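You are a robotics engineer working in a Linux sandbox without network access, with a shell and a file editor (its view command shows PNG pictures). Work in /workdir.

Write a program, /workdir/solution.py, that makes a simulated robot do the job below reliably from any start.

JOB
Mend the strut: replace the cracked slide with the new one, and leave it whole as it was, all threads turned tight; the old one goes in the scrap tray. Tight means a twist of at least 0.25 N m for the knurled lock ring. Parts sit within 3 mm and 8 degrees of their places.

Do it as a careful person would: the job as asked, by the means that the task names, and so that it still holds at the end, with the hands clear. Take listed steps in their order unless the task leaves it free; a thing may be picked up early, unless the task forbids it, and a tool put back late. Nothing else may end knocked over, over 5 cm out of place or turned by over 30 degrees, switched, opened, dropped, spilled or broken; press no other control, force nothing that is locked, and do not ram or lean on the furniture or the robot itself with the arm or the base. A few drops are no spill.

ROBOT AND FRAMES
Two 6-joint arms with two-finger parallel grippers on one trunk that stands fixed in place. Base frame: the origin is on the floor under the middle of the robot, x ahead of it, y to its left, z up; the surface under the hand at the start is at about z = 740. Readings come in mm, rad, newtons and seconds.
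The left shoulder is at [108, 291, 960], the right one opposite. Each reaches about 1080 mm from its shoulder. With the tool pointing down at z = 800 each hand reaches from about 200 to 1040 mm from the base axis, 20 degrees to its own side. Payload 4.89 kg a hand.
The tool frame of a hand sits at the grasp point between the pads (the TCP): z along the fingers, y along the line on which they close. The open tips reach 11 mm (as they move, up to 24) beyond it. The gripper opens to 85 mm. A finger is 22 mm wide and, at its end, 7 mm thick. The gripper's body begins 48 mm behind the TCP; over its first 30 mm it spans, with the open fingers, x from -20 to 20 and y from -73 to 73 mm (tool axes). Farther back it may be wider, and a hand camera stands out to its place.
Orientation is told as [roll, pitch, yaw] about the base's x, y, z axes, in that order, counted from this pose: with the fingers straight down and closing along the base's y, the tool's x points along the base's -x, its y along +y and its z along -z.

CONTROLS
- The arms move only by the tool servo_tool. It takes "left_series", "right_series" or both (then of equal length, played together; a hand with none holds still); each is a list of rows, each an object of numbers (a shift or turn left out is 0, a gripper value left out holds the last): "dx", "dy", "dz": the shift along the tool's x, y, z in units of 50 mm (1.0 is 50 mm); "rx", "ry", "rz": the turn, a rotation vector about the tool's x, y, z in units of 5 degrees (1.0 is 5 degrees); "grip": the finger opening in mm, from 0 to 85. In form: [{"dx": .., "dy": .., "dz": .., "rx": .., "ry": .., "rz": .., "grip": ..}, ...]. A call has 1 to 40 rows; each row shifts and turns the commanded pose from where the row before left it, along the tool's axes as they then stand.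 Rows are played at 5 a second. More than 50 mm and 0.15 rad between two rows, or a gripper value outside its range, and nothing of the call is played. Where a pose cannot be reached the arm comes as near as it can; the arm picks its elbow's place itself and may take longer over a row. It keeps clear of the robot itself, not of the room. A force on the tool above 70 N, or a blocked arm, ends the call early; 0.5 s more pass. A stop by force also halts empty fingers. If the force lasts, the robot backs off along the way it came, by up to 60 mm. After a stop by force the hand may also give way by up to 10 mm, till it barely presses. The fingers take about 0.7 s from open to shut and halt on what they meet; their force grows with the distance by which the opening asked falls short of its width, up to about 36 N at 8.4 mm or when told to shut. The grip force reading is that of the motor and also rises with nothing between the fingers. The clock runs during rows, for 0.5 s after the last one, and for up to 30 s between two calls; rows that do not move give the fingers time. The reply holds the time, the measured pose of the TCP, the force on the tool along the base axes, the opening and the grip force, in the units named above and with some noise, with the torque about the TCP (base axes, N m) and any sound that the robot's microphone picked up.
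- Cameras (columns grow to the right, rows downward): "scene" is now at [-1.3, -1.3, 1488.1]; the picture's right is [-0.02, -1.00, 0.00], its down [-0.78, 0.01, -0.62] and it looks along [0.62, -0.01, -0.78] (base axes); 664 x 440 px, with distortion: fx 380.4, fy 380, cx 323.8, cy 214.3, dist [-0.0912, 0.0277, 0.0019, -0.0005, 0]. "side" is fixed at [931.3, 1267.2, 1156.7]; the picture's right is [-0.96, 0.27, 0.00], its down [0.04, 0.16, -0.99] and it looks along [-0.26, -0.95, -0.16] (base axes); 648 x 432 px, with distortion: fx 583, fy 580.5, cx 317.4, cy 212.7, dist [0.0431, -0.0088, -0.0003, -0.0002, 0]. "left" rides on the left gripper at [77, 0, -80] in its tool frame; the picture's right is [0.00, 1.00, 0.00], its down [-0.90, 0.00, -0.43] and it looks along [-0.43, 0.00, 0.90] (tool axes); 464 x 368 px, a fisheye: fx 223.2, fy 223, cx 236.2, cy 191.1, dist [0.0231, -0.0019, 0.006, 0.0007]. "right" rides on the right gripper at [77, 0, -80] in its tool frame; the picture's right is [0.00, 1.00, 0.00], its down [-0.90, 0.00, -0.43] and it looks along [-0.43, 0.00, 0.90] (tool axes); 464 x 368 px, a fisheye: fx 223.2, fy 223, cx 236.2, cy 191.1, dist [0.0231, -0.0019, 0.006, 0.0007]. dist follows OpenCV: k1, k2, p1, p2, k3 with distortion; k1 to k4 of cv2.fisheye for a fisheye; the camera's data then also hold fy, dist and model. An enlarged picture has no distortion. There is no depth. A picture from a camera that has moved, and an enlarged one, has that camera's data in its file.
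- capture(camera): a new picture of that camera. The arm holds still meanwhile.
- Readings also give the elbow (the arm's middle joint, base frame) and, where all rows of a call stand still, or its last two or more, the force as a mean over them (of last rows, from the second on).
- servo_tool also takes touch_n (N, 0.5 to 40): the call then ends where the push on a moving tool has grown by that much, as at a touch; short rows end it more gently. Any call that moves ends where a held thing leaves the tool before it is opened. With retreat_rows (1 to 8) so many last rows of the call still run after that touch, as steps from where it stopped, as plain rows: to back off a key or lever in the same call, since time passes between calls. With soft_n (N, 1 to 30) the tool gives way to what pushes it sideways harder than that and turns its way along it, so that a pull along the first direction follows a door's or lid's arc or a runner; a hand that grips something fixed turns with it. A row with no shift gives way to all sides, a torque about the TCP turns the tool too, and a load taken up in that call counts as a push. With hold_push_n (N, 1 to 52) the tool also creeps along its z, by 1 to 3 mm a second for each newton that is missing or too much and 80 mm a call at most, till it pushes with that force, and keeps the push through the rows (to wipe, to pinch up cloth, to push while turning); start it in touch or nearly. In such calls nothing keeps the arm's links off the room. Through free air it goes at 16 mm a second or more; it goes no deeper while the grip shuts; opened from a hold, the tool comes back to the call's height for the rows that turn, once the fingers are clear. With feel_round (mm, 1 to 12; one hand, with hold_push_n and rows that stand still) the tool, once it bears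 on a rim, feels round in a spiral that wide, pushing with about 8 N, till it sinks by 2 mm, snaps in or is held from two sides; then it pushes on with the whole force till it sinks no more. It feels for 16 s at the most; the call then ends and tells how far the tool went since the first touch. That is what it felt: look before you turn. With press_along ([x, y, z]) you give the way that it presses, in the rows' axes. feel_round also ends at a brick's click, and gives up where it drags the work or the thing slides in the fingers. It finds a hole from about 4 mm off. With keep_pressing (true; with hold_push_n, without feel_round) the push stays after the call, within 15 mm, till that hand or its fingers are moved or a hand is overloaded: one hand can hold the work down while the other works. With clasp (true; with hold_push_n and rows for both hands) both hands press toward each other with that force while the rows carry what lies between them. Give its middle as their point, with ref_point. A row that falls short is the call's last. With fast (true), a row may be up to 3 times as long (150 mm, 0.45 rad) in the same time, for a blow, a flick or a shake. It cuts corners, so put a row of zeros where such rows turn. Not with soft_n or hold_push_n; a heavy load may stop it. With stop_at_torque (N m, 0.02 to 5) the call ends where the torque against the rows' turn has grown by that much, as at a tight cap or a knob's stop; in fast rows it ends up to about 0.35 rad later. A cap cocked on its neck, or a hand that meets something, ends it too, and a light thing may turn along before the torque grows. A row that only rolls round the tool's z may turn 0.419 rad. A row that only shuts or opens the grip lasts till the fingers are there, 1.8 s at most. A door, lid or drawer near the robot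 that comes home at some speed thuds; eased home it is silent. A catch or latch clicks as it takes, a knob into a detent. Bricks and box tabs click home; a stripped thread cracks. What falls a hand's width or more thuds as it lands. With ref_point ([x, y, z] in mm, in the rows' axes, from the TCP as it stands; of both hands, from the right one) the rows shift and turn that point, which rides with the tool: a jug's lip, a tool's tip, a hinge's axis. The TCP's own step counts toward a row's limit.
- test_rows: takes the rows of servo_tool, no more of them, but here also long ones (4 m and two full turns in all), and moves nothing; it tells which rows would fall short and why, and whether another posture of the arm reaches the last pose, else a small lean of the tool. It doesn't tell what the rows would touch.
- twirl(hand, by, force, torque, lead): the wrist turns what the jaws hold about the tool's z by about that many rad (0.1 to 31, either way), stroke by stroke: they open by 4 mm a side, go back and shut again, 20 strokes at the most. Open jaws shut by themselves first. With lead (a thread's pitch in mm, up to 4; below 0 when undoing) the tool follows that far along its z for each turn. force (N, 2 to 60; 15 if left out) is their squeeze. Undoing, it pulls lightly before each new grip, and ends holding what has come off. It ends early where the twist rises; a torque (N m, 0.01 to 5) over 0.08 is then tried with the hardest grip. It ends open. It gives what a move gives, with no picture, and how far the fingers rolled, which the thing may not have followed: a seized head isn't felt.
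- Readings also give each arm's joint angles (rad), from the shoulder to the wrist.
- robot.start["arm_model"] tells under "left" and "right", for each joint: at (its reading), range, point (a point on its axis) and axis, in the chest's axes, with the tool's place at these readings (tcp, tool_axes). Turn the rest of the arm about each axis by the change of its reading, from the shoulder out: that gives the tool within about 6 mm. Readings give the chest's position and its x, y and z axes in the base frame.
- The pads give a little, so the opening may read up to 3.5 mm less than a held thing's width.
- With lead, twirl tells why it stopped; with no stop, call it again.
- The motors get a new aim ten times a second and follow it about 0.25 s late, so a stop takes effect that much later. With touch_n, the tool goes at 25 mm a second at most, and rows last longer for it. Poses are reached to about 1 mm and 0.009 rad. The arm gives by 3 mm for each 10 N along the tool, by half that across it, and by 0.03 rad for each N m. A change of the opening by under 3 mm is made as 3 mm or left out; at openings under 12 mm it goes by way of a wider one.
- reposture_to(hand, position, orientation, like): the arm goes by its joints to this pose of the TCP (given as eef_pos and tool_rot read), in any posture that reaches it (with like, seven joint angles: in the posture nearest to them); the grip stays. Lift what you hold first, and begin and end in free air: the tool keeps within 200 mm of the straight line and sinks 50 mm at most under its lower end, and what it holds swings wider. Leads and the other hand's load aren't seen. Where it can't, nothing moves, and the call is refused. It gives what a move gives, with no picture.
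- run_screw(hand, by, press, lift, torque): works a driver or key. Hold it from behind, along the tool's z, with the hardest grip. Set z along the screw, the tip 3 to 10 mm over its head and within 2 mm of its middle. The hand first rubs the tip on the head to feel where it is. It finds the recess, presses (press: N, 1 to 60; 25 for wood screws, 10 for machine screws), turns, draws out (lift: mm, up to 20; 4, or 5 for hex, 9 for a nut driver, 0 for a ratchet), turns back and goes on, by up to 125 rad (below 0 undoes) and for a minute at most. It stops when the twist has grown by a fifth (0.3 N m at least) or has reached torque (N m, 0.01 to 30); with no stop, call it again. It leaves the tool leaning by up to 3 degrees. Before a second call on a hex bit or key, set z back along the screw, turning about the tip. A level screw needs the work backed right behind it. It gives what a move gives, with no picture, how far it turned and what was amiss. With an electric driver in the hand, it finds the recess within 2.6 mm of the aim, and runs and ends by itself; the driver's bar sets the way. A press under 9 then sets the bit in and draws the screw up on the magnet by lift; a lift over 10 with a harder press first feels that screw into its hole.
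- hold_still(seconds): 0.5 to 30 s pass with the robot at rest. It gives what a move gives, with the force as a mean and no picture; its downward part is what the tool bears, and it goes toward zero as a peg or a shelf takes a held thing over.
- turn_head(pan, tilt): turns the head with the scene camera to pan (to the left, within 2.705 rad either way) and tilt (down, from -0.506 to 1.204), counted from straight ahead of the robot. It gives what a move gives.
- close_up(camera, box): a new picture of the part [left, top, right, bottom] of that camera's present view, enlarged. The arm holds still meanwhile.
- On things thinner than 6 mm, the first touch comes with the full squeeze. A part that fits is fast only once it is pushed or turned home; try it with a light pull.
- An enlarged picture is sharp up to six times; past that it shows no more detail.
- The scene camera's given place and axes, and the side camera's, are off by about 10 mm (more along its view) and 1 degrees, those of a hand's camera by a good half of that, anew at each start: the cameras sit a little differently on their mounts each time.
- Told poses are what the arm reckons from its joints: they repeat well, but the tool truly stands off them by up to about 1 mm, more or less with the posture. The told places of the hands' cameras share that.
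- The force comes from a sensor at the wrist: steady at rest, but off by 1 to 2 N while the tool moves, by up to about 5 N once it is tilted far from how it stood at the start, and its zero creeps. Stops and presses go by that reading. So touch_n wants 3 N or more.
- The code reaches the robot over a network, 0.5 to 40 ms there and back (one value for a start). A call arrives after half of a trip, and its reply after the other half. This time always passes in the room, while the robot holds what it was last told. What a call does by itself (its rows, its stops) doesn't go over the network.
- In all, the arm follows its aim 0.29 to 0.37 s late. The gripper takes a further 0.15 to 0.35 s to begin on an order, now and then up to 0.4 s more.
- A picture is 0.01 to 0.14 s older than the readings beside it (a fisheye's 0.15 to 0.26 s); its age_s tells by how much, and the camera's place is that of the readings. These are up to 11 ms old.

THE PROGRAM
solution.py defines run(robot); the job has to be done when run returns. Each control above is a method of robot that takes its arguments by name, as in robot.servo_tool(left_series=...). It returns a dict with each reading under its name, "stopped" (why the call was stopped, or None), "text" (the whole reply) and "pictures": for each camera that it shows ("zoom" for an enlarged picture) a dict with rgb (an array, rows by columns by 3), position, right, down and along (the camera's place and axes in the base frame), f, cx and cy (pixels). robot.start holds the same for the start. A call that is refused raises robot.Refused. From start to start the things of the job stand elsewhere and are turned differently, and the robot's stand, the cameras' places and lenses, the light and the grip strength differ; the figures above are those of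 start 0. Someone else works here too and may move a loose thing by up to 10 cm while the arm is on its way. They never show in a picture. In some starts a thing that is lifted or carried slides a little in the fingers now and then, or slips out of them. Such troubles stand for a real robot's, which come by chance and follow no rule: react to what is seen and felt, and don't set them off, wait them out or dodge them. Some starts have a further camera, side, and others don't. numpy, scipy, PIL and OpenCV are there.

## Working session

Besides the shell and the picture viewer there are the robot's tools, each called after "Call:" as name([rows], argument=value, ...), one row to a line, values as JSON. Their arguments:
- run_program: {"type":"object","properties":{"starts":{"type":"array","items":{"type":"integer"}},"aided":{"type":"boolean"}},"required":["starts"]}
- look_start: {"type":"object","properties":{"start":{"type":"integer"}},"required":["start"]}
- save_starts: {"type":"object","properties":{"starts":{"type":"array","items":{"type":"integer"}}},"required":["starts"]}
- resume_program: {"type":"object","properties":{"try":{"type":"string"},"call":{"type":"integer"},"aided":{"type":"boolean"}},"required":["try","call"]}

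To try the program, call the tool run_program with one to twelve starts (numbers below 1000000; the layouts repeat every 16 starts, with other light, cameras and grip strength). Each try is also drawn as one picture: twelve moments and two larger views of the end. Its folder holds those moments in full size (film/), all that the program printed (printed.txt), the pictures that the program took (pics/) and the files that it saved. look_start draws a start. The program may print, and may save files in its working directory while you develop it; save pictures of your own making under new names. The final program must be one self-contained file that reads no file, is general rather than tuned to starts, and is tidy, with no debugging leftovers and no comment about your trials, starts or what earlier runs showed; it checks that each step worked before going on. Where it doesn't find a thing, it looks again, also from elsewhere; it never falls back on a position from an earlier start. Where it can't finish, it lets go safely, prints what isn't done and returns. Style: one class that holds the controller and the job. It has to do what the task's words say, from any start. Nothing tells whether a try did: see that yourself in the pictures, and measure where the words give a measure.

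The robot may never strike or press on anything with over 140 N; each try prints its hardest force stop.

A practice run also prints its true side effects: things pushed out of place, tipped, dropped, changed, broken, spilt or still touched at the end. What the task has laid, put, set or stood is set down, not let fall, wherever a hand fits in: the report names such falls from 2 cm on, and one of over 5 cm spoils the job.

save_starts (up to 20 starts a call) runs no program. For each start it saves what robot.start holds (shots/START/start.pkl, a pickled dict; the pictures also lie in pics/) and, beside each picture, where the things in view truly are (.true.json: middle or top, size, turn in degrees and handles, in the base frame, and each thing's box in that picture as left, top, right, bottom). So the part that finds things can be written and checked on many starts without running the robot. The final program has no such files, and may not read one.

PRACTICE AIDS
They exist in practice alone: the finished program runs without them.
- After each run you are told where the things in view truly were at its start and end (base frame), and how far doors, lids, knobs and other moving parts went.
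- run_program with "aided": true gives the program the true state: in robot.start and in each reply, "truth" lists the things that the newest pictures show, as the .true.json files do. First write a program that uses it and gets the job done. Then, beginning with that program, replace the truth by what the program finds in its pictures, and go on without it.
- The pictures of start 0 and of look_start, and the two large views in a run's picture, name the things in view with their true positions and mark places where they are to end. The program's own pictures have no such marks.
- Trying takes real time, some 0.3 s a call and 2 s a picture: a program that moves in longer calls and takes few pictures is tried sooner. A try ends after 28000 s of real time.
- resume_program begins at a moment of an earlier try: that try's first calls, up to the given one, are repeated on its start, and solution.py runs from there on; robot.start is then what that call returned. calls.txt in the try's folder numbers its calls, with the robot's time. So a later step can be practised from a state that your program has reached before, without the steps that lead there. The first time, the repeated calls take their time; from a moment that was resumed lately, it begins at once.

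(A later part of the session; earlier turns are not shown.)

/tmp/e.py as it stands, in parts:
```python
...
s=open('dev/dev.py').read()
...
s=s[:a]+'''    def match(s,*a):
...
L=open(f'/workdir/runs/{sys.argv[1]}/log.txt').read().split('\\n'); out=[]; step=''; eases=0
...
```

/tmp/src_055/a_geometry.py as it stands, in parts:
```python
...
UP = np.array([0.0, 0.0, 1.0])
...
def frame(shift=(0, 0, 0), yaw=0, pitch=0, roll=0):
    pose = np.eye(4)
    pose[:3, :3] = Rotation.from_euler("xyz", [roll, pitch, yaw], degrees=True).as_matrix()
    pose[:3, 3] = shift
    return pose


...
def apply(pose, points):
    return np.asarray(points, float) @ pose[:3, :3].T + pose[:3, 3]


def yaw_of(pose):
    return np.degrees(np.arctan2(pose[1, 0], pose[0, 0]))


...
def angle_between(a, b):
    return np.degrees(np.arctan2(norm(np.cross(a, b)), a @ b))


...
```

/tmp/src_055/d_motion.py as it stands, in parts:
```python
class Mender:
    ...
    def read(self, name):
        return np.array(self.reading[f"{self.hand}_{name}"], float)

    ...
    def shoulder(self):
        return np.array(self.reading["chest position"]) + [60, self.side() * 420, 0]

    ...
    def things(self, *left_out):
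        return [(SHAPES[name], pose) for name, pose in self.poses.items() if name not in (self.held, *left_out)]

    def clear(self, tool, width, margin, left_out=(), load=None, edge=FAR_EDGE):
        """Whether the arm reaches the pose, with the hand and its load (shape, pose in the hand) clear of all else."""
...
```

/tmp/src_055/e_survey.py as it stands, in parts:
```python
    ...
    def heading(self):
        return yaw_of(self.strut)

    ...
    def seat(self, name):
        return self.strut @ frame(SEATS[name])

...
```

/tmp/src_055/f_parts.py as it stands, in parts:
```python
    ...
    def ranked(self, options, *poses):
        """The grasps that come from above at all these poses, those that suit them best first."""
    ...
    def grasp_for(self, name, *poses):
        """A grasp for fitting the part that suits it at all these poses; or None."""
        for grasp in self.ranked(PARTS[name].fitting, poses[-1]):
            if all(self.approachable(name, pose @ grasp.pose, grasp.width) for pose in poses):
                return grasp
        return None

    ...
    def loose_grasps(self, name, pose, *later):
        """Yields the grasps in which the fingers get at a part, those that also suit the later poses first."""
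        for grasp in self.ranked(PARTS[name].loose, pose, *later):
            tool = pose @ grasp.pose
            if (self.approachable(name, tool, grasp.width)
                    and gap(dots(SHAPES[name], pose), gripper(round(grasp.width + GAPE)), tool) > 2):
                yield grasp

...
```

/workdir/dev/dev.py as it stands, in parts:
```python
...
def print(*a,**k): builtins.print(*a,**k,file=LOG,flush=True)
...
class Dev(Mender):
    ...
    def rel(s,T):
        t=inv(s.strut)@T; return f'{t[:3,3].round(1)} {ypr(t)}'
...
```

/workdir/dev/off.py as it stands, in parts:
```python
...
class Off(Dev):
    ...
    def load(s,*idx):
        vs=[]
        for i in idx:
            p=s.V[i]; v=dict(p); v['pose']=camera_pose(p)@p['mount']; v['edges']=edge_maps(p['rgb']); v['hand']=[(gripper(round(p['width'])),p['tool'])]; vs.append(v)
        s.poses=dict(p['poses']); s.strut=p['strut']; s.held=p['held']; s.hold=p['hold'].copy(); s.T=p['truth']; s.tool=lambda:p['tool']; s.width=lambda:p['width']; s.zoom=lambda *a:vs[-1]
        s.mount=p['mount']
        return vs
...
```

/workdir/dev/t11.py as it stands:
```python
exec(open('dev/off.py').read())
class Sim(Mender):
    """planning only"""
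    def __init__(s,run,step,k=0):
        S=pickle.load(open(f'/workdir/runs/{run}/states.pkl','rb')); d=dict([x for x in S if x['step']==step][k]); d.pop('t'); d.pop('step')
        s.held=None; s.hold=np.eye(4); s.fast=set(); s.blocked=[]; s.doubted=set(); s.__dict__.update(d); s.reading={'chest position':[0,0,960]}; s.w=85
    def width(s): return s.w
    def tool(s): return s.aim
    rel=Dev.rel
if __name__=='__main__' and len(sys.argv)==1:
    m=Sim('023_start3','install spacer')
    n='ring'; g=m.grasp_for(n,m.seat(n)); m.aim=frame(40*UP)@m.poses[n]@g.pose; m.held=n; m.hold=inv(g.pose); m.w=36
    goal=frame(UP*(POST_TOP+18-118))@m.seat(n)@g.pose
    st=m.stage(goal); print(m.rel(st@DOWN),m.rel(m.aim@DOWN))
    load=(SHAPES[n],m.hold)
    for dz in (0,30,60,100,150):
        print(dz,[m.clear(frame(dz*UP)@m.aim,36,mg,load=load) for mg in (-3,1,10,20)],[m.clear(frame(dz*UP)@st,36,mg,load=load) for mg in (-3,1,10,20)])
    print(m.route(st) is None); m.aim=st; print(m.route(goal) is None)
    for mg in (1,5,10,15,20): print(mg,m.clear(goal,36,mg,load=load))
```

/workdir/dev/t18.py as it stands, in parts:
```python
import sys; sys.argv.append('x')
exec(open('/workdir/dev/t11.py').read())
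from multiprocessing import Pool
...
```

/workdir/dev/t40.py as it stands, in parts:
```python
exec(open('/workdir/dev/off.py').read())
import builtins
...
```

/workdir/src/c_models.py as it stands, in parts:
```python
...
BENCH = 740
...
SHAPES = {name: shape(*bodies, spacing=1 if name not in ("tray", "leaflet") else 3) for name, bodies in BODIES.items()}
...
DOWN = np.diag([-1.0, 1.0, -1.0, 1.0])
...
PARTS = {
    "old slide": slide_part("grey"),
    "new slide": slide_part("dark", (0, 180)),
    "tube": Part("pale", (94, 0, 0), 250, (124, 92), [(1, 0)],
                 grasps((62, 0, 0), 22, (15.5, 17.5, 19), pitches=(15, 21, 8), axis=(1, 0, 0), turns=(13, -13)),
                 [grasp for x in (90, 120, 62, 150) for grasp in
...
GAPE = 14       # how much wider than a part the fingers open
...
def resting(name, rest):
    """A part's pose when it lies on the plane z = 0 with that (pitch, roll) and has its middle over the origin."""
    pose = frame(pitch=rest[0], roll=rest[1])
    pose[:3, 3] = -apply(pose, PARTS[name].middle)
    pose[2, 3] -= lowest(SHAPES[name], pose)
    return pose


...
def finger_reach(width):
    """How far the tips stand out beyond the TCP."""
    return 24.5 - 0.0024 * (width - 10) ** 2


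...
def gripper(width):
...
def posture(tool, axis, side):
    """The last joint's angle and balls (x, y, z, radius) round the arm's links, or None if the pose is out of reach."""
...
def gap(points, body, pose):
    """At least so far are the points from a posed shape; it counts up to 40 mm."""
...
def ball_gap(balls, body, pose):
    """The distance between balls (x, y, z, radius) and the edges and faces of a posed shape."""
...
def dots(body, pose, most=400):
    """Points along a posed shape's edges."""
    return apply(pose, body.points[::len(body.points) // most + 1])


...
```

```bash
cd /workdir && grep -n -A60 "install new slide" runs/057_start93/log.txt | cut -c1-170 | head -80; ls runs/057_start93/film
```

```text
46:== 371s install new slide
47-    rearrange new slide
48-    loose new slide 0.36 [322.9  52.   -0.5] [-70.    0.7   0.1] err [-2.  58.4 -0.9] -2 tilt 0
49-    NOT THERE new slide
50-    loose new slide 0.64 [323.6  -6.7   0.9] [-68.6   0.4  -0.2] err [-1.  -0.   0.6] -1 tilt 0
51-    loose new slide 0.42 [323.5  -6.9   1. ] [-87.9  -0.1  -0.5] err [-5.5 -1.1  0.8] -20 tilt 0
52-    loose new slide 0.16 [337.5  -1.3  15.9] [-61.5   9.8  91.6] err [ 1.  -0.7 -2.1] 6 tilt 0
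53-    loose new slide 0.17 [325.6 -39.2  17. ] [110.4   9.5  88.5] err [ 5.2 -1.7 -0.1] 178 tilt 0
54-    loose new slide 0.15 [317.7 -57.2  17.7] [ 12.3  13.6 -92.7] err [ -2.4 -20.3  -1.5] 80 tilt 0
55-    loose new slide 0.17 [353.6 -28.8  17.9] [109.8   9.4 -91.1] err [ 5.3 -1.7  0.1] 178 tilt 0
56-    loose new slide 0.64 [323.6  -6.7   0.8] [-68.8   0.4  -0.2] err [-1.  -0.   0.5] -1 tilt 0
57-    loose new slide 0.43 [323.5  -7.    1.1] [-77.7   0.   -0.5] err [-3.1 -0.8  0.8] -10 tilt 0
58-    HUNT new slide [323.6  -6.7   0.8] [-68.8   0.4  -0.2] err [-1.  -0.   0.5] -1 tilt 0
59-    rearrange new slide
60-419.5   ease f3 short 12.7: p [310.9  -6.8  56.5] [ -0.2 -23.9  -0. ] F [ 0.4 -0.1  0.3] Mz 0.0 w 0.0 
61-    STROKE new slide
62-    loose new slide 0.07 [314.9  40.6   1. ] [-85.    0.3  -0.1] err [-17.6  28.4   0.6] 9 tilt 90
63-    NOT THERE new slide
64-    loose new slide 0.21 [335.   11.5   0.6] [-88.5  -0.1   0.4] err [ 1.6 -0.7  0.4] 5 tilt 90
65-    loose new slide 0.25 [334.5  11.4  30.8] [ -99.1    0.5 -179.4] err [-1.2 -0.6  0.5] -5 tilt 90
66-    loose new slide 0.64 [348.3  10.8  17.6] [-93.9  10.1  89.9] err [-1.2 -0.2 -0.1] 0 tilt 90
67-    loose new slide 0.64 [348.4  10.8  17.5] [-94.   10.   89.8] err [-1.2 -0.2 -0.1] -0 tilt 90
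68-    loose new slide 0.56 [318.4  12.7  17.7] [-93.7   9.5 -90.4] err [-1.2 -0.2  0.1] 0 tilt 90
69-    loose new slide 0.56 [318.4  12.8  17.7] [-93.8   9.4 -90.4] err [-1.2 -0.2  0.1] 0 tilt 90
70-    loose new slide 0.15 [336.   10.6  29.1] [ -94.8    5.5 -179.9] err [ 1.4 -0.1 -2.4] -1 tilt 90
71-    loose new slide 0.32 [336.2  11.1  30.1] [-98.1   0.5 176.9] err [-0.1 -0.7 -0.3] -4 tilt 90
72-    HUNT new slide [348.4  10.8  17.5] [-94.   10.   89.8] err [-1.2 -0.2 -0.1] -0 tilt 90
73-    rearrange new slide
74-    loose new slide 0.67 [348.5  10.9  17.5] [-94.   10.   89.7] err [-1.1 -0.1 -0. ] -0 tilt 90
75-    sight new slide [348.5  10.9  17.5] [-94.   10.   89.7] err [-1.1 -0.1 -0. ] -0 tilt 90
76-new slide: the new slide lies where the fingers can't take it
77-478.3   RECOVER held None: p [280.2 -35.8 130.9] [-89.2   3.9  23.8] F [ 1.1 -0.5  0. ] Mz 0.05 w 50.3 
78:== 483s install new slide
79-    rearrange new slide
80-    loose new slide 0.69 [348.6  10.7  17.2] [-94.    9.9  89.6] err [-1.  -0.2 -0.3] -0 tilt 90
81-    sight new slide [348.6  10.7  17.2] [-94.    9.9  89.6] err [-1.  -0.2 -0.3] -0 tilt 90
82-new slide: the new slide lies where the fingers can't take it
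83-494.4   RECOVER held None: p [280.2 -36.1 130.2] [-89.1   4.   23.6] F [ 1.  -0.7  0.1] Mz 0.05 w 64.4 
84:== 499s install new slide
85-    rearrange new slide
86-    loose new slide 0.67 [348.6  10.8  17.3] [-94.   10.   89.6] err [-1.  -0.1 -0.2] -0 tilt 90
87-    sight new slide [348.6  10.8  17.3] [-94.   10.   89.6] err [-1.  -0.1 -0.2] -0 tilt 90
88-new slide: the new slide lies where the fingers can't take it
89-510.5   RECOVER held None: p [280.3 -36.2 130.2] [-88.9   4.   23.7] F [ 1.  -1.   0.4] Mz 0.07 w 78.4 
90:== 515s install new slide
91-    rearrange new slide
92-    loose new slide 0.69 [348.5  10.9  16.9] [-93.9  10.   89.7] err [-1.  -0.1 -0.7] 0 tilt 90
93-    sight new slide [348.5  10.9  16.9] [-93.9  10.   89.7] err [-1.  -0.1 -0.7] 0 tilt 90
94-new slide: the new slide lies where the fingers can't take it
95-526.7   RECOVER held None: p [280.7 -36.4 130.4] [-89.1   4.2  23.6] F [ 1.2 -0.8  0.4] Mz 0.06 w 85.1 
96:== 531s install new slide
97-    rearrange new slide
98-    loose new slide 0.67 [348.5  10.7  17.3] [-94.1   9.8  89.6] err [-1.1 -0.2 -0.2] -0 tilt 90
99-    sight new slide [348.5  10.7  17.3] [-94.1   9.8  89.6] err [-1.1 -0.2 -0.2] -0 tilt 90
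100-new slide: the new slide lies where the fingers can't take it
101-542.6   RECOVER held None: p [280.2 -36.5 130.1] [-89.    3.8  23.8] F [ 0.7 -0.7  0.1] Mz 0.04 w 85.1 
102:== 547s install new slide
103-    rearrange new slide
104-    loose new slide 0.68 [348.5  10.8  17.3] [-94.3   9.7  89.5] err [-1.1 -0.1 -0.1] -0 tilt 90
105-    sight new slide [348.5  10.8  17.3] [-94.3   9.7  89.5] err [-1.1 -0.1 -0.1] -0 tilt 90
106-new slide: the new slide lies where the fingers can't take it
107-558.1   RECOVER held None: p [280.  -36.1 130.4] [-89.2   4.2  23.5] F [ 1.4 -0.5  0.4] Mz 0.04 w 85.1 
108:== 563s install new slide
109-    rearrange new slide
110-    loose new slide 0.68 [348.4  10.9  17.4] [-94.1  10.   89.5] err [-1.2 -0.  -0.1] -0 tilt 90
111-    sight new slide [348.4  10.9  17.4] [-94.1  10.   89.5] err [-1.2 -0.  -0.1] -0 tilt 90
112-new slide: the new slide lies where the fingers can't take it
113-573.8   RECOVER held None: p [280.2 -35.5 130.9] [-89.1   3.9  23.8] F [ 0.7 -0.2  0.1] Mz 0.02 w 85.1 
114:== 578s install new slide
115-    rearrange new slide
116-    loose new slide 0.65 [348.6  10.9  17.1] [-94.    9.8  89.7] err [-1.  -0.1 -0.4] -0 tilt 90
117-    sight new slide [348.6  10.9  17.1] [-94.    9.8  89.7] err [-1.  -0.1 -0.4] -0 tilt 90
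118-new slide: the new slide lies where the fingers can't take it
119-589.4   RECOVER held None: p [280.2 -35.8 130.4] [-89.    4.2  23.8] F [ 1.2 -0.7  0.5] Mz 0.07 w 85.1 
120-Traceback (most recent call last):
121-  File "solution.py", line 1978, in guarded
122-    try: f()
123-         ~^^
124-  File "solution.py", line 1843, in work
125-    self.mend()
00_0s.png
01_31s.png
02_63s.png
03_86s.png
04_111s.png
05_145s.png
06_196s.png
07_246s.png
08_307s.png
09_382s.png
10_483s.png
11_594s.png
```

View /workdir/runs/057_start93/film.png

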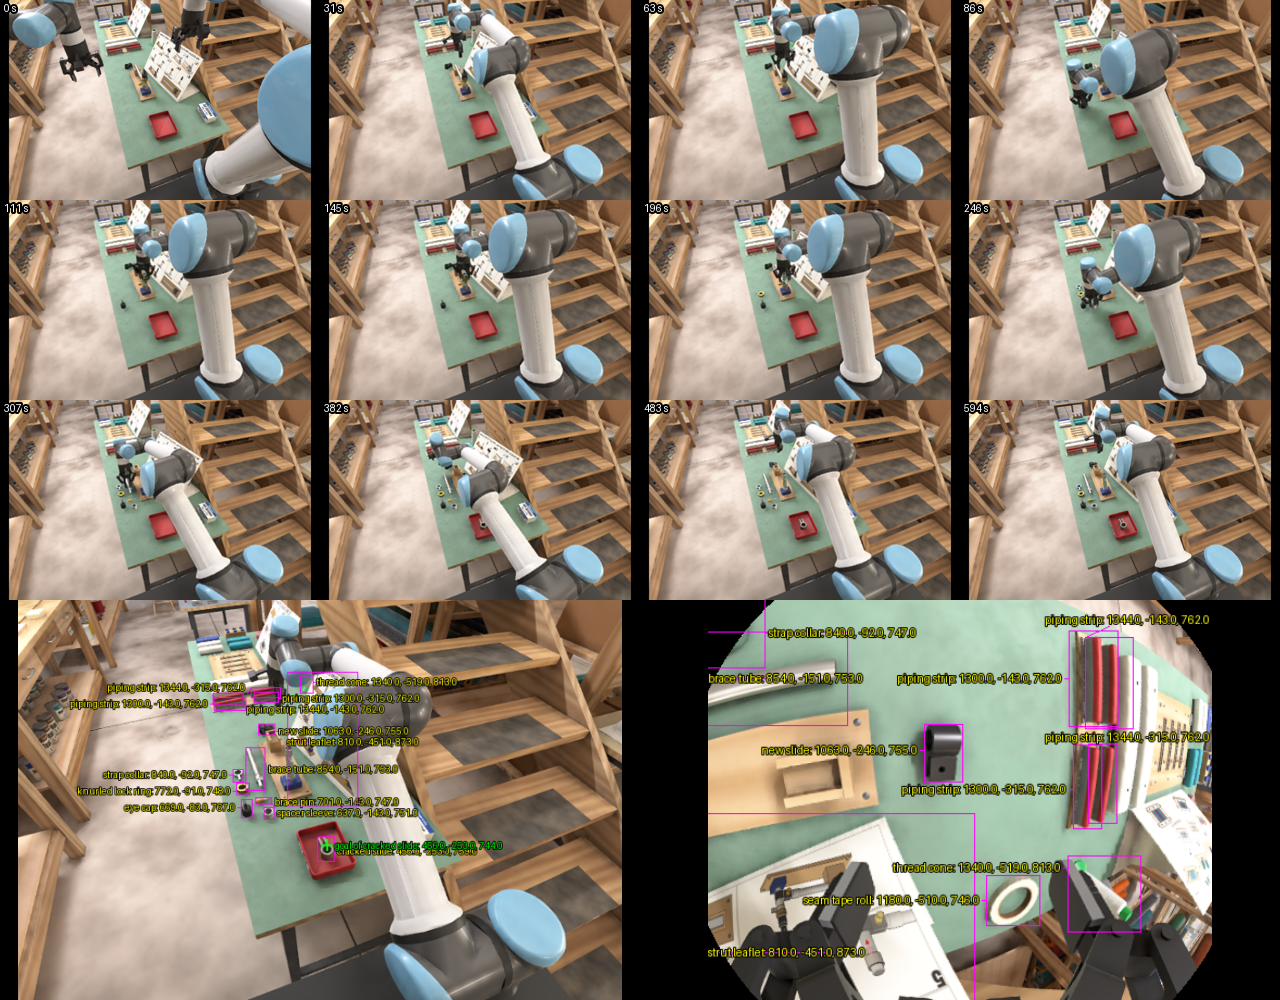

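```bash
cd /workdir && cat > dev/t31.py <<'EOF'
import sys; sys.argv.append('x')
exec(open('/workdir/dev/t11.py').read().replace("dev/off.py","/workdir/dev/off.py"))
def why(m,tool,w,n='new slide'):
    arm=m.posture(tool)
    if arm is None: return 'R'
    if abs(arm[0])>2.98: return 'J6'
    if (arm[1][:,2]-arm[1][:,3]).min()<BENCH+6: return 'bench'
    r=[]
    hand=gripper(round(w)); pts=dots(hand,tool)
    if pts[:,2].min()<m.strut[2,3]+0.5: r.append(('floor',))
    for o,P in m.poses.items():
        if o!=n:
            wide=6 if o=='leaflet' else 0
            g=ball_gap(arm[1],SHAPES[o],P)
            if g<0.5+wide:
                k=min(range(len(arm[1])),key=lambda i:ball_gap(arm[1][i:i+1],SHAPES[o],P)); r.append((o,k,round(g)))
            g=min(gap(pts,SHAPES[o],P),gap(dots(SHAPES[o],P),hand,tool))
            if g<0.5+wide: r.append((o,'hand',round(g)))
    return r
if __name__=='__main__':
    m=Sim('057_start93','install new slide'); n='new slide'
    print(m.shoulder(), m.strut[:3,3], m.heading(), m.rel(m.poses['leaflet']))
    for P in (m.strut@frame((323.6,-6.7,0.8),-68.8), m.strut@frame((348.4,10.8,17.5),-94,10,89.8)):
        m.poses[n]=P
        print('pose',P[:3,3], norm((P[:3,3]-m.shoulder())[:2]))
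        C=Counter()
        for g in m.ranked(PARTS[n].loose,P):
            tool=P@g.pose
            w=why(m,tool,g.width+GAPE)
            if w=='R': C['R']+=1; continue
            print(m.rel(tool@DOWN),g.width,round(angle_between(tool[:3,2],-UP)),w, round(gap(dots(SHAPES[n],P),gripper(round(g.width+GAPE)),tool),1))
        print(C)
EOF
python3 dev/t31.py
```

```text
[  60 -420  960] [ 729.34 -244.03  739.76] -0.08252383149905194 [  60.8 -113.7    0.3] [12.9 -0.  -0. ]
pose [1052.93 -251.2   740.55] 1007.1790120008898
[320.9 -22.2  34.1] [ 21.2 -24.   -0. ] 61 24 [('leaflet', 19, -40)] 7.1
[320.5 -20.6  34.1] [  9.2 -24.    0. ] 61 24 [('leaflet', 19, -24)] 5.8
[321.7 -23.7  34.1] [ 33.2 -24.    0. ] 61 24 [('leaflet', 19, -55)] 5.8
[320.4 -18.9  34.1] [ -2.8 -24.   -0. ] 61 24 [('stand', 38, -7), ('leaflet', 19, -7)] 5.8
[320.9 -22.2  34.1] [-158.8   24.     0. ] 61 24 [('leaflet', 19, -40)] 7.1
[320.5 -20.6  34.1] [-170.8   24.     0. ] 61 24 J6 5.8
[321.7 -23.7  34.1] [-146.8   24.     0. ] 61 24 [('leaflet', 19, -55)] 5.8
[320.4 -18.9  34.1] [177.2  24.    0. ] 61 24 J6 5.8
[323.6 -21.2  27.7] [ 21.2 -24.   -0. ] 61 24 [('leaflet', 19, -43)] 7.0
[323.3 -20.1  27.7] [  9.2 -24.    0. ] 61 24 [('stand', 38, -3), ('leaflet', 19, -27)] 5.8
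[323.2 -19.   27.7] [ -2.8 -24.   -0. ] 61 24 [('stand', 38, -13), ('leaflet', 19, -11)] 5.8
[323.6 -21.2  27.7] [-158.8   24.     0. ] 61 24 [('leaflet', 19, -43)] 7.0
[323.3 -20.1  27.7] [-170.8   24.     0. ] 61 24 J6 5.8
[323.2 -19.   27.7] [177.2  24.    0. ] 61 24 J6 5.8
[317.5 -23.5  32. ] [ 21.2 -36.   -0. ] 61 36 [('leaflet', 19, -68)] 7.1
[316.9 -21.2  32. ] [  9.2 -36.    0. ] 61 36 [('stand', 38, -5), ('leaflet', 19, -44), ('leaflet', 'hand', 3)] 5.8
[318.6 -25.7  32. ] [ 33.2 -36.    0. ] 61 36 [('stand', 'hand', -1), ('leaflet', 19, -89), ('leaflet', 'hand', 3)] 5.8
[316.7 -18.7  32. ] [ -2.8 -36.   -0. ] 61 36 [('stand', 38, -27), ('leaflet', 19, -20)] 5.8
[320.2 -27.6  32. ] [ 45.2 -36.    0. ] 61 36 [('stand', 'hand', -4), ('leaflet', 19, -106), ('leaflet', 'hand', -4)] 5.8
[317.5 -23.5  32. ] [-158.8   36.     0. ] 61 36 [('leaflet', 19, -68)] 7.1
[316.9 -21.2  32. ] [-170.8   36.     0. ] 61 36 J6 5.8
[318.6 -25.7  32. ] [-146.8   36.     0. ] 61 36 [('stand', 'hand', -1), ('leaflet', 19, -89), ('leaflet', 'hand', 3)] 5.8
[316.7 -18.7  32. ] [177.2  36.    0. ] 61 36 J6 5.8
[320.2 -27.6  32. ] [-134.8   36.     0. ] 61 36 [('stand', 'hand', -4), ('leaflet', 19, -106), ('leaflet', 'hand', -5)] 5.8
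[321.4 -22.   26.3] [ 21.2 -36.   -0. ] 61 36 [('stand', 'hand', 0), ('leaflet', 19, -70)] 7.0
[320.9 -20.5  26.3] [  9.2 -36.    0. ] 61 36 [('stand', 38, -5), ('leaflet', 19, -47), ('leaflet', 'hand', 6)] 5.8
[322.1 -23.5  26.3] [ 33.2 -36.    0. ] 61 36 [('stand', 'hand', 0), ('leaflet', 19, -90), ('leaflet', 'hand', 2)] 5.8
[320.8 -18.9  26.3] [ -2.8 -36.   -0. ] 61 36 [('stand', 38, -28), ('leaflet', 19, -23), ('leaflet', 'hand', 6)] 5.8
[323.1 -24.7  26.3] [ 45.2 -36.    0. ] 61 36 [('stand', 'hand', -4), ('leaflet', 19, -107), ('leaflet', 'hand', -4)] 5.8
[321.4 -22.   26.3] [-158.8   36.     0. ] 61 36 [('stand', 'hand', 0), ('leaflet', 19, -70)] 7.0
[320.9 -20.5  26.3] [-170.8   36.     0. ] 61 36 J6 5.8
[322.1 -23.5  26.3] [-146.8   36.     0. ] 61 36 [('stand', 'hand', 0), ('leaflet', 19, -90), ('leaflet', 'hand', 2)] 5.8
[320.8 -18.9  26.3] [177.2  36.    0. ] 61 36 J6 5.8
[323.1 -24.7  26.3] [-134.8   36.     0. ] 61 36 [('stand', 'hand', -4), ('leaflet', 19, -107), ('leaflet', 'hand', -4)] 5.8
[314.6 -24.7  29.2] [ 21.2 -48.    0. ] 61 48 bench 7.1
[313.8 -21.7  29.2] [  9.2 -48.   -0. ] 61 48 bench 5.8
[316.  -27.4  29.2] [ 33.2 -48.   -0. ] 61 48 bench 5.8
[313.6 -18.6  29.2] [ -2.8 -48.   -0. ] 61 48 bench 5.8
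[318.  -29.8  29.2] [ 45.2 -48.    0. ] 61 48 bench 5.8
[314.6 -24.7  29.2] [-158.8   48.     0. ] 61 48 [('stand', 'hand', -8), ('leaflet', 19, -99), ('leaflet', 'hand', 3)] 7.1
[313.8 -21.7  29.2] [-170.8   48.     0. ] 61 48 J6 5.8
[316.  -27.4  29.2] [-146.8   48.     0. ] 61 48 [('stand', 'hand', -5), ('leaflet', 19, -123), ('leaflet', 'hand', -10)] 5.8
[313.6 -18.6  29.2] [177.2  48.    0. ] 61 48 J6 5.8
[318.  -29.8  29.2] [-134.8   48.     0. ] 61 48 [('stand', 'hand', -7), ('leaflet', 16, -110), ('leaflet', 'hand', -21)] 5.8
[319.5 -22.8  24.5] [ 21.2 -48.    0. ] 61 48 bench 7.0
[318.9 -20.8  24.5] [  9.2 -48.   -0. ] 61 48 bench 5.8
[320.4 -24.6  24.5] [ 33.2 -48.   -0. ] 61 48 bench 5.8
[318.8 -18.8  24.5] [ -2.8 -48.   -0. ] 61 48 bench 5.8
[321.7 -26.1  24.5] [ 45.2 -48.    0. ] 61 48 bench 5.8
[319.5 -22.8  24.5] [-158.8   48.     0. ] 61 48 [('stand', 'hand', -9), ('leaflet', 19, -101), ('leaflet', 'hand', 5)] 7.0
[318.9 -20.8  24.5] [-170.8   48.     0. ] 61 48 J6 5.8
[320.4 -24.6  24.5] [-146.8   48.     0. ] 61 48 [('stand', 'hand', -4), ('leaflet', 19, -124), ('leaflet', 'hand', -11)] 5.8
[318.8 -18.8  24.5] [177.2  48.    0. ] 61 48 J6 5.8
[321.7 -26.1  24.5] [-134.8   48.     0. ] 61 48 [('stand', 'hand', -4), ('leaflet', 17, -111), ('leaflet', 'hand', -21)] 5.8
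[312.3 -25.5  25.8] [ 21.2 -60.    0. ] 61 60 bench 7.1
[311.4 -22.1  25.8] [  9.2 -60.   -0. ] 61 60 bench 5.8
[314.  -28.8  25.8] [ 33.2 -60.   -0. ] 61 60 bench 5.8
[311.2 -18.4  25.8] [ -2.8 -60.   -0. ] 61 60 bench 5.8
[316.3 -31.6  25.8] [ 45.2 -60.   -0. ] 61 60 bench 5.8
[312.3 -25.5  25.8] [-158.8   60.     0. ] 61 60 bench 7.0
[311.4 -22.1  25.8] [-170.8   60.     0. ] 61 60 J6 5.8
[314.  -28.8  25.8] [-146.8   60.     0. ] 61 60 bench 5.8
[311.2 -18.4  25.8] [177.2  60.   -0. ] 61 60 J6 5.8
[316.3 -31.6  25.8] [-134.8   60.     0. ] 61 60 [('stand', 'hand', -7), ('leaflet', 23, -107), ('leaflet', 'hand', -35)] 5.8
[318.  -23.4  22.3] [ 21.2 -60.    0. ] 61 60 bench 7.0
[317.4 -21.1  22.3] [  9.2 -60.   -0. ] 61 60 bench 5.8
[319.1 -25.5  22.3] [ 33.2 -60.   -0. ] 61 60 bench 5.8
[317.2 -18.7  22.3] [ -2.8 -60.   -0. ] 61 60 bench 5.8
[320.5 -27.3  22.3] [ 45.2 -60.   -0. ] 61 60 bench 5.8
[318.  -23.4  22.3] [-158.8   60.     0. ] 61 60 bench 7.0
[317.4 -21.1  22.3] [-170.8   60.     0. ] 61 60 J6 5.8
[319.1 -25.5  22.3] [-146.8   60.     0. ] 61 60 bench 5.8
[317.2 -18.7  22.3] [177.2  60.   -0. ] 61 60 J6 5.8
[320.5 -27.3  22.3] [-134.8   60.     0. ] 61 60 bench 5.8
Counter({'R': 366})
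pose [1077.76 -233.73  757.25] 1034.6627147744525
[322.6  -0.1  32.6] [177.2  29.8   2.3] 61 30 J6 5.8
[322.6  -0.1  32.6] [ -2.8 -29.8  -2.3] 61 30 [('stand', 38, -20)] 5.8
[326.1  -0.6  26.5] [177.2  29.8   2.3] 61 30 J6 5.7
[326.1  -0.6  26.5] [ -2.8 -29.8  -2.3] 61 30 [('stand', 38, -23), ('leaflet', 19, 5)] 5.7
[319.2   0.   30.1] [177.8  41.8   2.7] 61 42 J6 5.8
[319.2   0.   30.1] [ -2.2 -41.8  -2.7] 61 42 [('stand', 38, -36), ('stand', 'hand', -2), ('leaflet', 19, -7)] 5.8
[322.4  -3.7  32.3] [170.3  29.3 -11.5] 61 31 J6 7.0
[322.4  -3.7  32.3] [ -9.7 -29.3  11.5] 61 31 [('stand', 38, -16), ('leaflet', 19, -30)] 7.0
[323.9  -0.5  24.9] [177.8  41.8   2.7] 61 42 J6 5.7
[323.9  -0.5  24.9] [ -2.2 -41.8  -2.7] 61 42 [('stand', 38, -37), ('stand', 'hand', -4), ('leaflet', 19, -11)] 5.7
[325.9  -2.9  26.3] [170.3  29.3 -11.5] 61 31 J6 7.0
[325.9  -2.9  26.3] [ -9.7 -29.3  11.5] 61 31 [('stand', 38, -16), ('leaflet', 19, -33)] 7.0
[319.   -3.1  29.9] [167.2  41.  -13.3] 61 43 [('stand', 'hand', -7), ('leaflet', 19, -40)] 7.0
[319.   -3.1  29.9] [-12.8 -41.   13.3] 61 43 [('stand', 38, -37), ('stand', 'hand', -4), ('leaflet', 19, -40)] 7.1
[322.9   3.4  32. ] [-176.    28.8   16. ] 61 33 J6 5.8
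[322.9   3.4  32. ] [  4.  -28.8 -16. ] 61 33 [('stand', 38, -22)] 5.8
[316.4   0.1  27. ] [178.8  53.8   3.4] 61 54 J6 5.8
[316.4   0.1  27. ] [ -1.2 -53.8  -3.4] 61 54 bench 5.8
[323.7  -2.5  24.8] [167.2  41.  -13.3] 61 43 [('floor',), ('stand', 'hand', -8), ('leaflet', 19, -43)] 7.0
[323.7  -2.5  24.8] [-12.8 -41.   13.3] 61 43 [('floor',), ('stand', 38, -42), ('stand', 'hand', -6), ('leaflet', 19, -43)] 7.0
[319.5   3.1  29.7] [-171.7   40.3   18.5] 61 44 J6 5.8
[319.5   3.1  29.7] [  8.3 -40.3 -18.5] 61 44 [('stand', 38, -30), ('stand', 'hand', -2)] 5.8
[322.1  -0.4  22.9] [178.8  53.8   3.4] 61 54 J6 5.8
[322.1  -0.4  22.9] [ -1.2 -53.8  -3.4] 61 54 bench 5.8
[316.3  -2.3  26.8] [162.7  52.6 -16.6] 61 54 [('stand', 37, -7), ('stand', 'hand', -26), ('leaflet', 19, -54)] 7.1
[316.3  -2.3  26.8] [-17.3 -52.6  16.6] 61 54 bench 7.1
[324.    1.5  24.6] [-171.7   40.3   18.5] 61 44 J6 5.8
[324.    1.5  24.6] [  8.3 -40.3 -18.5] 61 44 [('floor',), ('stand', 38, -32), ('stand', 'hand', -5)] 5.8
[322.   -2.   22.8] [162.7  52.6 -16.6] 61 54 [('floor',), ('stand', 37, -11), ('stand', 'hand', -29), ('leaflet', 19, -56)] 7.0
[322.   -2.   22.8] [-17.3 -52.6  16.6] 61 54 bench 7.0
[316.6   2.5  26.7] [-165.6   51.5   22.9] 61 55 J6 5.8
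[316.6   2.5  26.7] [ 14.4 -51.5 -22.9] 61 55 bench 5.8
[322.1  -7.2  31.3] [163.9  27.4 -25. ] 61 36 [('floor',), ('leaflet', 19, -71), ('leaflet', 'hand', 2)] 5.8
[322.1  -7.2  31.3] [-16.1 -27.4  25. ] 61 36 [('floor',), ('stand', 38, -25), ('leaflet', 19, -71), ('leaflet', 'hand', 2)] 5.8
[322.2   1.1  22.7] [-165.6   51.5   22.9] 61 55 J6 5.8
[322.2   1.1  22.7] [ 14.4 -51.5 -22.9] 61 55 bench 5.8
[325.8  -5.2  25.7] [163.9  27.4 -25. ] 61 36 [('floor',), ('stand', 'hand', -2), ('leaflet', 19, -73), ('leaflet', 'hand', 2)] 5.8
[325.8  -5.2  25.7] [-16.1 -27.4  25. ] 61 36 [('floor',), ('stand', 38, -26), ('leaflet', 19, -73), ('leaflet', 'hand', 2)] 5.8
[318.8  -6.1  29. ] [157.4  38.2 -28.5] 61 46 [('floor',), ('stand', 'hand', -12), ('leaflet', 19, -76), ('leaflet', 'hand', 2)] 5.8
[318.8  -6.1  29. ] [-22.6 -38.2  28.5] 61 46 [('floor',), ('stand', 38, -39), ('stand', 'hand', -4), ('leaflet', 19, -76), ('leaflet', 'hand', 2)] 5.8
[323.6  -4.4  24.2] [157.4  38.2 -28.5] 61 46 [('floor',), ('stand', 'hand', -13), ('leaflet', 19, -78), ('leaflet', 'hand', 2)] 5.8
[323.6  -4.4  24.2] [-22.6 -38.2  28.5] 61 46 [('floor',), ('stand', 38, -44), ('stand', 'hand', -6), ('leaflet', 19, -78), ('leaflet', 'hand', 2)] 5.8
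[316.1  -4.7  26.2] [148.9  48.4 -34.4] 61 57 bench 5.8
[316.1  -4.7  26.2] [-31.1 -48.4  34.4] 61 57 bench 5.8
[321.8  -3.6  22.3] [148.9  48.4 -34.4] 61 57 bench 5.8
[321.8  -3.6  22.3] [-31.1 -48.4  34.4] 61 57 bench 5.8
[325.7 -11.6  31. ] [165.7  14.7 -35.3] 61 38 [('floor',), ('leaflet', 18, -104)] 5.8
[325.7 -11.6  31. ] [-14.3 -14.7  35.3] 61 38 [('floor',), ('leaflet', 18, -104)] 5.8
[321.9 -10.4  29.6] [158.2  24.3 -37.8] 61 44 [('floor',), ('leaflet', 19, -114), ('leaflet', 'hand', -4)] 5.8
[321.9 -10.4  29.6] [-21.8 -24.3  37.8] 61 44 [('floor',), ('stand', 38, -20), ('leaflet', 19, -114), ('leaflet', 'hand', -4)] 5.8
[318.6  -8.8  27.6] [149.4  33.5 -42.1] 61 52 [('floor',), ('stand', 'hand', -7), ('leaflet', 19, -114), ('leaflet', 'hand', -7)] 5.8
[325.6  -7.3  24.6] [158.2  24.3 -37.8] 61 44 [('floor',), ('stand', 'hand', -2), ('leaflet', 19, -115), ('leaflet', 'hand', 0)] 5.8
[318.6  -8.8  27.6] [-30.6 -33.5  42.1] 61 52 [('floor',), ('stand', 38, -37), ('stand', 'hand', -4), ('leaflet', 19, -114), ('leaflet', 'hand', -7)] 5.8
[325.6  -7.3  24.6] [-21.8 -24.3  37.8] 61 44 [('floor',), ('stand', 38, -23), ('leaflet', 19, -115), ('leaflet', 'hand', 0)] 5.8
[323.5  -6.2  23.2] [149.4  33.5 -42.1] 61 52 [('floor',), ('stand', 'hand', -10), ('leaflet', 19, -115), ('leaflet', 'hand', -4)] 5.8
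[323.5  -6.2  23.2] [-30.6 -33.5  42.1] 61 52 [('floor',), ('stand', 38, -39), ('stand', 'hand', -5), ('leaflet', 19, -115), ('leaflet', 'hand', -7)] 5.8
[315.9  -6.9  25. ] [138.6  42.  -48.8] 61 61 bench 5.8
[315.9  -6.9  25. ] [-41.4 -42.   48.8] 61 61 bench 5.8
[321.7  -5.   21.6] [138.6  42.  -48.8] 61 61 bench 5.8
[321.7  -5.   21.6] [-41.4 -42.   48.8] 61 61 bench 5.8
Counter({'R': 172})
```

```bash
cd /workdir && cat dev/off.py; nproc; free -g; python3 - <<'EOF'
import glob,pickle,numpy as np
from numpy.linalg import inv
seen={}
for f in sorted(glob.glob('/workdir/runs/05[47]_*/states.pkl')+glob.glob('/workdir/runs/04[89]_*/states.pkl')):
    try: S=pickle.load(open(f,'rb'))
    except Exception as e: continue
    r=f.split('/')[-2]; k=int(r.split('start')[1])%16
    d=[x for x in S if x['step']=='install new slide']
    if not d: continue
    d=d[0]; P=inv(d['strut'])@d['poses']['new slide']; L=inv(d['strut'])@d['poses']['leaflet']
    sh=np.array([60,420 if d['hand']=='left' else -420])
    seen.setdefault(k,[]).append((r,d['hand'],P[:2,3].round(),round(np.degrees(np.arctan2(P[1,0],P[0,0]))),round(np.linalg.norm(d['poses']['new slide'][:2,3]-sh)),L[:2,3].round(),round(np.degrees(np.arctan2(L[1,0],L[0,0])))))
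for k in sorted(seen):
    for x in seen[k][-2:]: print(k,*x)
EOF
```

```text
import sys,glob,pickle,json
exec(''.join(open(f).read() for f in sorted(glob.glob('/workdir/src/*.py')))+open('/workdir/dev/dev.py').read())
src=open('/workdir/dev/vt.py').read(); exec(src[src.index('def overlay'):src.index("exec(open('/workdir/src/c_models")])
class Off(Dev):
    def __init__(s,run):
        f=open(f'/workdir/runs/{run}/views.pkl','rb'); s.V=[]; s.views=[]; s.blocked=[]
        while f.peek(1):
            x=pickle.load(f); s.V+=x if isinstance(x,list) else [x]
    def load(s,*idx):
        vs=[]
        for i in idx:
            p=s.V[i]; v=dict(p); v['pose']=camera_pose(p)@p['mount']; v['edges']=edge_maps(p['rgb']); v['hand']=[(gripper(round(p['width'])),p['tool'])]; vs.append(v)
        s.poses=dict(p['poses']); s.strut=p['strut']; s.held=p['held']; s.hold=p['hold'].copy(); s.T=p['truth']; s.tool=lambda:p['tool']; s.width=lambda:p['width']; s.zoom=lambda *a:vs[-1]
        s.mount=p['mount']
        return vs
    def find(s,tag,held=None): return [i for i,v in enumerate(s.V) if tag in v['tag'] and (held is None or bool(v['held'])==held)]
    def draw(s,v,sc=1,box=None,edges=False):
        th=[(SHAPES[n],P) for n,P in s.poses.items() if n!=s.held and n!='leaflet']
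        if s.held: th.append((SHAPES[s.held],s.tool()@s.hold))
        im=overlay(v,th,sc=sc,edges=edges)
        return im if box is None else im[int(box[1]*sc):int(box[3]*sc),int(box[0]*sc):int(box[2]*sc)]
2
               total        used        free      shared  buff/cache   available
Mem:               3           0           3           0           0           3
Swap:              0           0           0
0 048_start48 left [204. -84.] -172 858 [  10. -131.] 2
0 049_start64 left [204. -84.] -172 859 [   9. -132.] 2
1 048_start49 right [345.   1.] 155 991 [  47. -105.] -9
1 049_start65 right [345.   1.] 155 992 [  48. -105.] -9
2 049_start50 right [144. 127.] 85 868 [ 25. -87.] 1
2 054_start66 right [144. 127.] 84 869 [ 26. -87.] 1
3 048_start51 right [431. -65.] -172 1004 [  84. -137.] 4
3 054_start67 right [431. -64.] -171 1003 [  84. -138.] 4
4 048_start52 right [453.  98.] -69 1038 [  -2. -121.] 3
4 054_start68 right [453.  97.] -70 1038 [  -3. -120.] 3
5 048_start53 left [385.  -6.] -1 976 [ 120. -120.] 4
5 054_start69 left [385.  -7.] -1 978 [ 121. -119.] 4
6 054_start70 left [274. 171.] -3 741 [ 155. -118.] -4
6 057_start86 left [274. 171.] -3 741 [ 157. -117.] -4
7 054_start71 left [428.  25.] -48 990 [  89. -113.] 7
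7 057_start87 left [428.  25.] -48 990 [  91. -112.] 8
8 054_start72 right [335.  47.] -159 1013 [ 118. -155.] 1
8 057_start88 right [334.  48.] -159 1013 [ 119. -155.] 1
9 054_start73 left [403. 107.] 166 842 [  95. -118.] -8
9 057_start89 left [402. 107.] 166 841 [  97. -119.] -7
10 054_start74 right [251. 137.] 27 943 [  -2. -107.] 4
10 057_start90 right [251. 137.] 27 944 [  -1. -109.] 4
11 054_start75 right [ 65. -67.] -63 703 [ 112. -146.] 0
11 057_start91 right [ 64. -67.] -64 702 [ 109. -145.] -1
12 049_start60 left [284.  97.] -176 763 [  65. -111.] 4
12 057_start92 left [284.  97.] -176 763 [  63. -111.] 4
13 049_start61 right [323.  52.] -70 1018 [  60. -113.] 12
13 057_start93 right [323.  52.] -70 1018 [  61. -114.] 13
14 049_start62 left [438.  -7.] 161 948 [146. -71.] -2
14 057_start94 left [437.  -7.] 161 947 [146. -71.] -2
15 049_start63 left [474.  13.] 52 956 [  15. -129.] 5
15 057_start95 left [474.  12.] 52 958 [  18. -130.] 6
```

```bash
cd /workdir && cat > dev/t32.py <<'EOF'
# which tow variants get at a displaced slide
import sys; ARG=sys.argv[1:]; sys.argv.append('x')
exec(open('/workdir/dev/t11.py').read().replace("dev/off.py","/workdir/dev/off.py"))
import builtins; print=builtins.print
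from multiprocessing import Pool
RUNS=['049_start65','054_start67','054_start68','054_start69','057_start87','057_start88','057_start90','057_start93','057_start94','057_start95','049_start64','057_start91']
def cases(run,N=24):
    m=Sim(run,'install new slide'); n='new slide'; P0=m.poses[n]; rng=np.random.default_rng(2)
    for k in range(N):
        while True:
            a=rng.uniform(0,6.28); P=frame(rng.uniform(40,100)*np.array([np.cos(a),np.sin(a),0]))@P0@frame(yaw=rng.uniform(-5,5) if k%2 else rng.uniform(0,360))
            if k%6==4: P=frame(apply(P,(13,0,0)),yaw_of(P))@resting(n,(9.5,90))
            q=apply(inv(m.strut)@P,(13,0,0))
            if min(gap(dots(SHAPES[n],frame(2*UP)@P),*t) for t in m.things(n))>8 and q[0]<505 and q[1]<195: break
        m.poses[n]=P
        yield m,P,q
def job(run):
    res=[]; n='new slide'; hard=[]
    for m,P,q in cases(run):
        if P[2,2]>0.9 and m.grasp_for(n,P,m.seat(n)): r='fit'
        elif any(m.loose_grasps(n,P)): r='loose'
        else: r='hard'; hard.append((run,P))
        res.append(r)
    return run,dict(Counter(res)),hard
if __name__=='__main__':
    H=[]
    for r in Pool(2).imap(job,RUNS): print(r[:2]); H+=r[2]
    pickle.dump(H,open('/workdir/view/hard.pkl','wb'))
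EOF
time python3 dev/t32.py
```

```text
('049_start65', {'loose': 10, 'hard': 7, 'fit': 7})
('054_start67', {'loose': 16, 'hard': 4, 'fit': 4})
('054_start68', {'fit': 3, 'hard': 8, 'loose': 13})
('054_start69', {'loose': 20, 'fit': 4})
('057_start87', {'loose': 21, 'fit': 3})
('057_start88', {'loose': 9, 'hard': 5, 'fit': 10})
('057_start90', {'loose': 22, 'fit': 1, 'hard': 1})
('057_start93', {'fit': 1, 'hard': 17, 'loose': 6})
('057_start94', {'fit': 11, 'loose': 12, 'hard': 1})
('057_start95', {'loose': 14, 'fit': 10})
('049_start64', {'fit': 10, 'loose': 13, 'hard': 1})
('057_start91', {'loose': 23, 'fit': 1})
real	0m9.:00s
user	0m18.251s
sys	0m0.052s
```

```bash
cd /workdir && cat > dev/t33.py <<'EOF'
import sys; ARG=sys.argv[1:]; sys.argv.append('x')
exec(open('/workdir/dev/t11.py').read().replace("dev/off.py","/workdir/dev/off.py"))
import builtins,time; print=builtins.print
from multiprocessing import Pool
n='new slide'
def starts(m,P,spins,points,openings,leans=range(15,58,4),yaws=range(-72,73,8)):
    out=[]
    for pt in points:
        bore=apply(P,pt[:3])+pt[3]*UP
        outward=np.degrees(np.arctan2(*(bore-m.shoulder())[1::-1]))
        for spin in spins:
            for lean in leans:
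                for yaw in yaws:
                    tool=frame(bore,outward+yaw,-lean)@frame(yaw=spin)@DOWN@frame((0,0,-finger_reach(30)))
                    if not m.clear(tool,20,1.5,[n]): continue
                    for w in openings:
                        if gap(dots(SHAPES[n],P),gripper(w),tool)>2 and all(m.clear(frame(r*UP)@tool,w,1.5,[n]) for r in (0,30)):
                            out.append((pt,spin,lean,yaw,w))
    return out
def job(c):
    run,P=c; m=Sim(run,'install new slide'); m.poses[n]=P
    q=apply(inv(m.strut)@P,(0,0,15))
    S=starts(m,P,(0,180,15,-15,165,195),[(0,0,15,0),(0,0,15,6),(30,0,15,0)],(85,60))
    base=[s for s in S if s[0]==(0,0,15,0) and s[1] in (0,180)]
    return f"{run} {q.round()} yaw{yaw_of(inv(m.strut)@P):.0f} up{P[2,2]:.0f} d{norm((P[:3,3]-m.shoulder())[:2]):.0f} base {len(base)} w85 {sum(s[4]==85 for s in base)} spin0 {sum(s[1]==0 for s in base)} | high {sum(s[0][3]==6 and s[1] in (0,180) for s in S)} fork {sum(s[0][0]==30 and s[1] in (0,180) for s in S)} slant {sum(s[0]==(0,0,15,0) and s[1] not in (0,180) for s in S)} all {len(S)}"
if __name__=='__main__':
    for r in Pool(2).imap(job,pickle.load(open('/workdir/view/hard.pkl','rb'))): print(r)
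EOF
time python3 dev/t33.py
```

```text
049_start65 [409.  43.  15.] yaw157 up1 d1064 base 0 w85 0 spin0 0 | high 0 fork 22 slant 0 all 82
049_start65 [329. -42.  17.] yaw-167 up0 d968 base 38 w85 31 spin0 14 | high 75 fork 48 slant 67 all 461
049_start65 [391. -63.  15.] yaw-59 up1 d1025 base 0 w85 0 spin0 0 | high 0 fork 0 slant 0 all 0
049_start65 [400.  40.  15.] yaw155 up1 d1054 base 4 w85 2 spin0 2 | high 10 fork 28 slant 4 all 136
049_start65 [403.   6.  15.] yaw150 up1 d1049 base 0 w85 0 spin0 0 | high 0 fork 30 slant 0 all 87
049_start65 [412.  -7.  15.] yaw153 up1 d1055 base 0 w85 0 spin0 0 | high 0 fork 24 slant 0 all 60
049_start65 [406.  20.  15.] yaw-73 up1 d1055 base 0 w85 0 spin0 0 | high 0 fork 0 slant 0 all 0
054_start67 [495. -22.  14.] yaw-169 up1 d1066 base 2 w85 1 spin0 2 | high 2 fork 40 slant 8 all 142
054_start67 [ 477. -128.   15.] yaw-172 up1 d1053 base 0 w85 0 spin0 0 | high 0 fork 6 slant 0 all 24
054_start67 [ 465. -125.   15.] yaw78 up1 d1040 base 0 w85 0 spin0 0 | high 0 fork 0 slant 0 all 0
054_start67 [486. -25.  16.] yaw4 up0 d1056 base 10 w85 5 spin0 8 | high 14 fork 0 slant 28 all 92
054_start68 [470. 137.  15.] yaw-72 up1 d1061 base 2 w85 2 spin0 2 | high 8 fork 0 slant 10 all 44
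054_start68 [481. 186.  15.] yaw-68 up1 d1083 base 0 w85 0 spin0 0 | high 0 fork 0 slant 0 all 0
054_start68 [499.  34.  17.] yaw77 up0 d1060 base 0 w85 0 spin0 0 | high 1 fork 0 slant 0 all 7
054_start68 [487.  36.  15.] yaw-68 up1 d1062 base 5 w85 4 spin0 5 | high 9 fork 0 slant 17 all 63
054_start68 [487. 122.  15.] yaw-68 up1 d1076 base 0 w85 0 spin0 0 | high 2 fork 0 slant 1 all 6
054_start68 [477. 142.  15.] yaw-69 up1 d1070 base 0 w85 0 spin0 0 | high 1 fork 0 slant 1 all 10
054_start68 [485. 124.  15.] yaw-130 up1 d1073 base 2 w85 2 spin0 1 | high 8 fork 43 slant 5 all 157
054_start68 [453.  23.  17.] yaw153 up0 d1020 base 62 w85 33 spin0 44 | high 64 fork 126 slant 127 all 751
057_start88 [398.  89.  15.] yaw-157 up1 d1082 base 4 w85 2 spin0 0 | high 4 fork 26 slant 12 all 114
057_start88 [380. -16.  15.] yaw-13 up1 d1053 base 6 w85 3 spin0 0 | high 8 fork 0 slant 28 all 76
057_start88 [400.  40.  15.] yaw-161 up1 d1078 base 0 w85 0 spin0 0 | high 2 fork 14 slant 13 all 96
057_start88 [395.  67.  15.] yaw-27 up1 d1075 base 6 w85 3 spin0 2 | high 10 fork 0 slant 24 all 76
057_start88 [376.  37.  17.] yaw-84 up0 d1069 base 6 w85 6 spin0 3 | high 9 fork 0 slant 20 all 78
057_start90 [344. 168.  16.] yaw-112 up0 d1053 base 36 w85 26 spin0 19 | high 44 fork 62 slant 74 all 430
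057_start93 [386.  94.  15.] yaw-68 up1 d1090 base 0 w85 0 spin0 0 | high 0 fork 0 slant 0 all 0
057_start93 [350. 141.  15.] yaw174 up1 d1068 base 2 w85 2 spin0 0 | high 10 fork 38 slant 12 all 144
057_start93 [369. -12.  15.] yaw-71 up1 d1051 base 0 w85 0 spin0 0 | high 2 fork 0 slant 0 all 2
057_start93 [356.  -9.  15.] yaw179 up1 d1039 base 4 w85 2 spin0 0 | high 6 fork 16 slant 2 all 64
057_start93 [357.  77.  17.] yaw-178 up0 d1054 base 4 w85 2 spin0 4 | high 10 fork 28 slant 26 all 176
057_start93 [329. -12.  15.] yaw-73 up1 d1012 base 9 w85 5 spin0 2 | high 16 fork 0 slant 15 all 67
057_start93 [347.  97.  15.] yaw147 up1 d1052 base 7 w85 6 spin0 7 | high 11 fork 20 slant 33 all 158
057_start93 [354.  79.  15.] yaw-67 up1 d1055 base 3 w85 3 spin0 3 | high 5 fork 0 slant 16 all 49
057_start93 [377.  91.  15.] yaw106 up1 d1080 base 0 w85 0 spin0 0 | high 0 fork 0 slant 0 all 1
057_start93 [323. -22.  15.] yaw-69 up1 d1004 base 16 w85 8 spin0 2 | high 26 fork 0 slant 26 all 113
057_start93 [295. -16.  17.] yaw-55 up0 d991 base 38 w85 19 spin0 20 | high 49 fork 5 slant 72 all 270
057_start93 [380.  57.  15.] yaw-67 up1 d1075 base 0 w85 0 spin0 0 | high 0 fork 0 slant 0 all 2
057_start93 [345.  11.  15.] yaw-75 up1 d1031 base 4 w85 2 spin0 2 | high 13 fork 0 slant 6 all 46
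057_start93 [389.  44.  15.] yaw44 up1 d1081 base 0 w85 0 spin0 0 | high 0 fork 0 slant 0 all 0
057_start93 [383.  71.  15.] yaw-72 up1 d1081 base 0 w85 0 spin0 0 | high 0 fork 0 slant 0 all 0
057_start93 [339. 117.  17.] yaw39 up0 d1045 base 20 w85 10 spin0 14 | high 24 fork 0 slant 48 all 148
057_start93 [365.  42.  15.] yaw-73 up1 d1057 base 5 w85 3 spin0 1 | high 6 fork 0 slant 8 all 31
057_start94 [425. -85.  18.] yaw-52 up0 d992 base 176 w85 76 spin0 75 | high 217 fork 66 slant 367 all 1365
049_start64 [ 253. -160.   16.] yaw14 up1 d950 base 13 w85 13 spin0 5 | high 21 fork 89 slant 39 all 413
real	0m40.101s
user	1m15.587s
sys	0m0.071s
```

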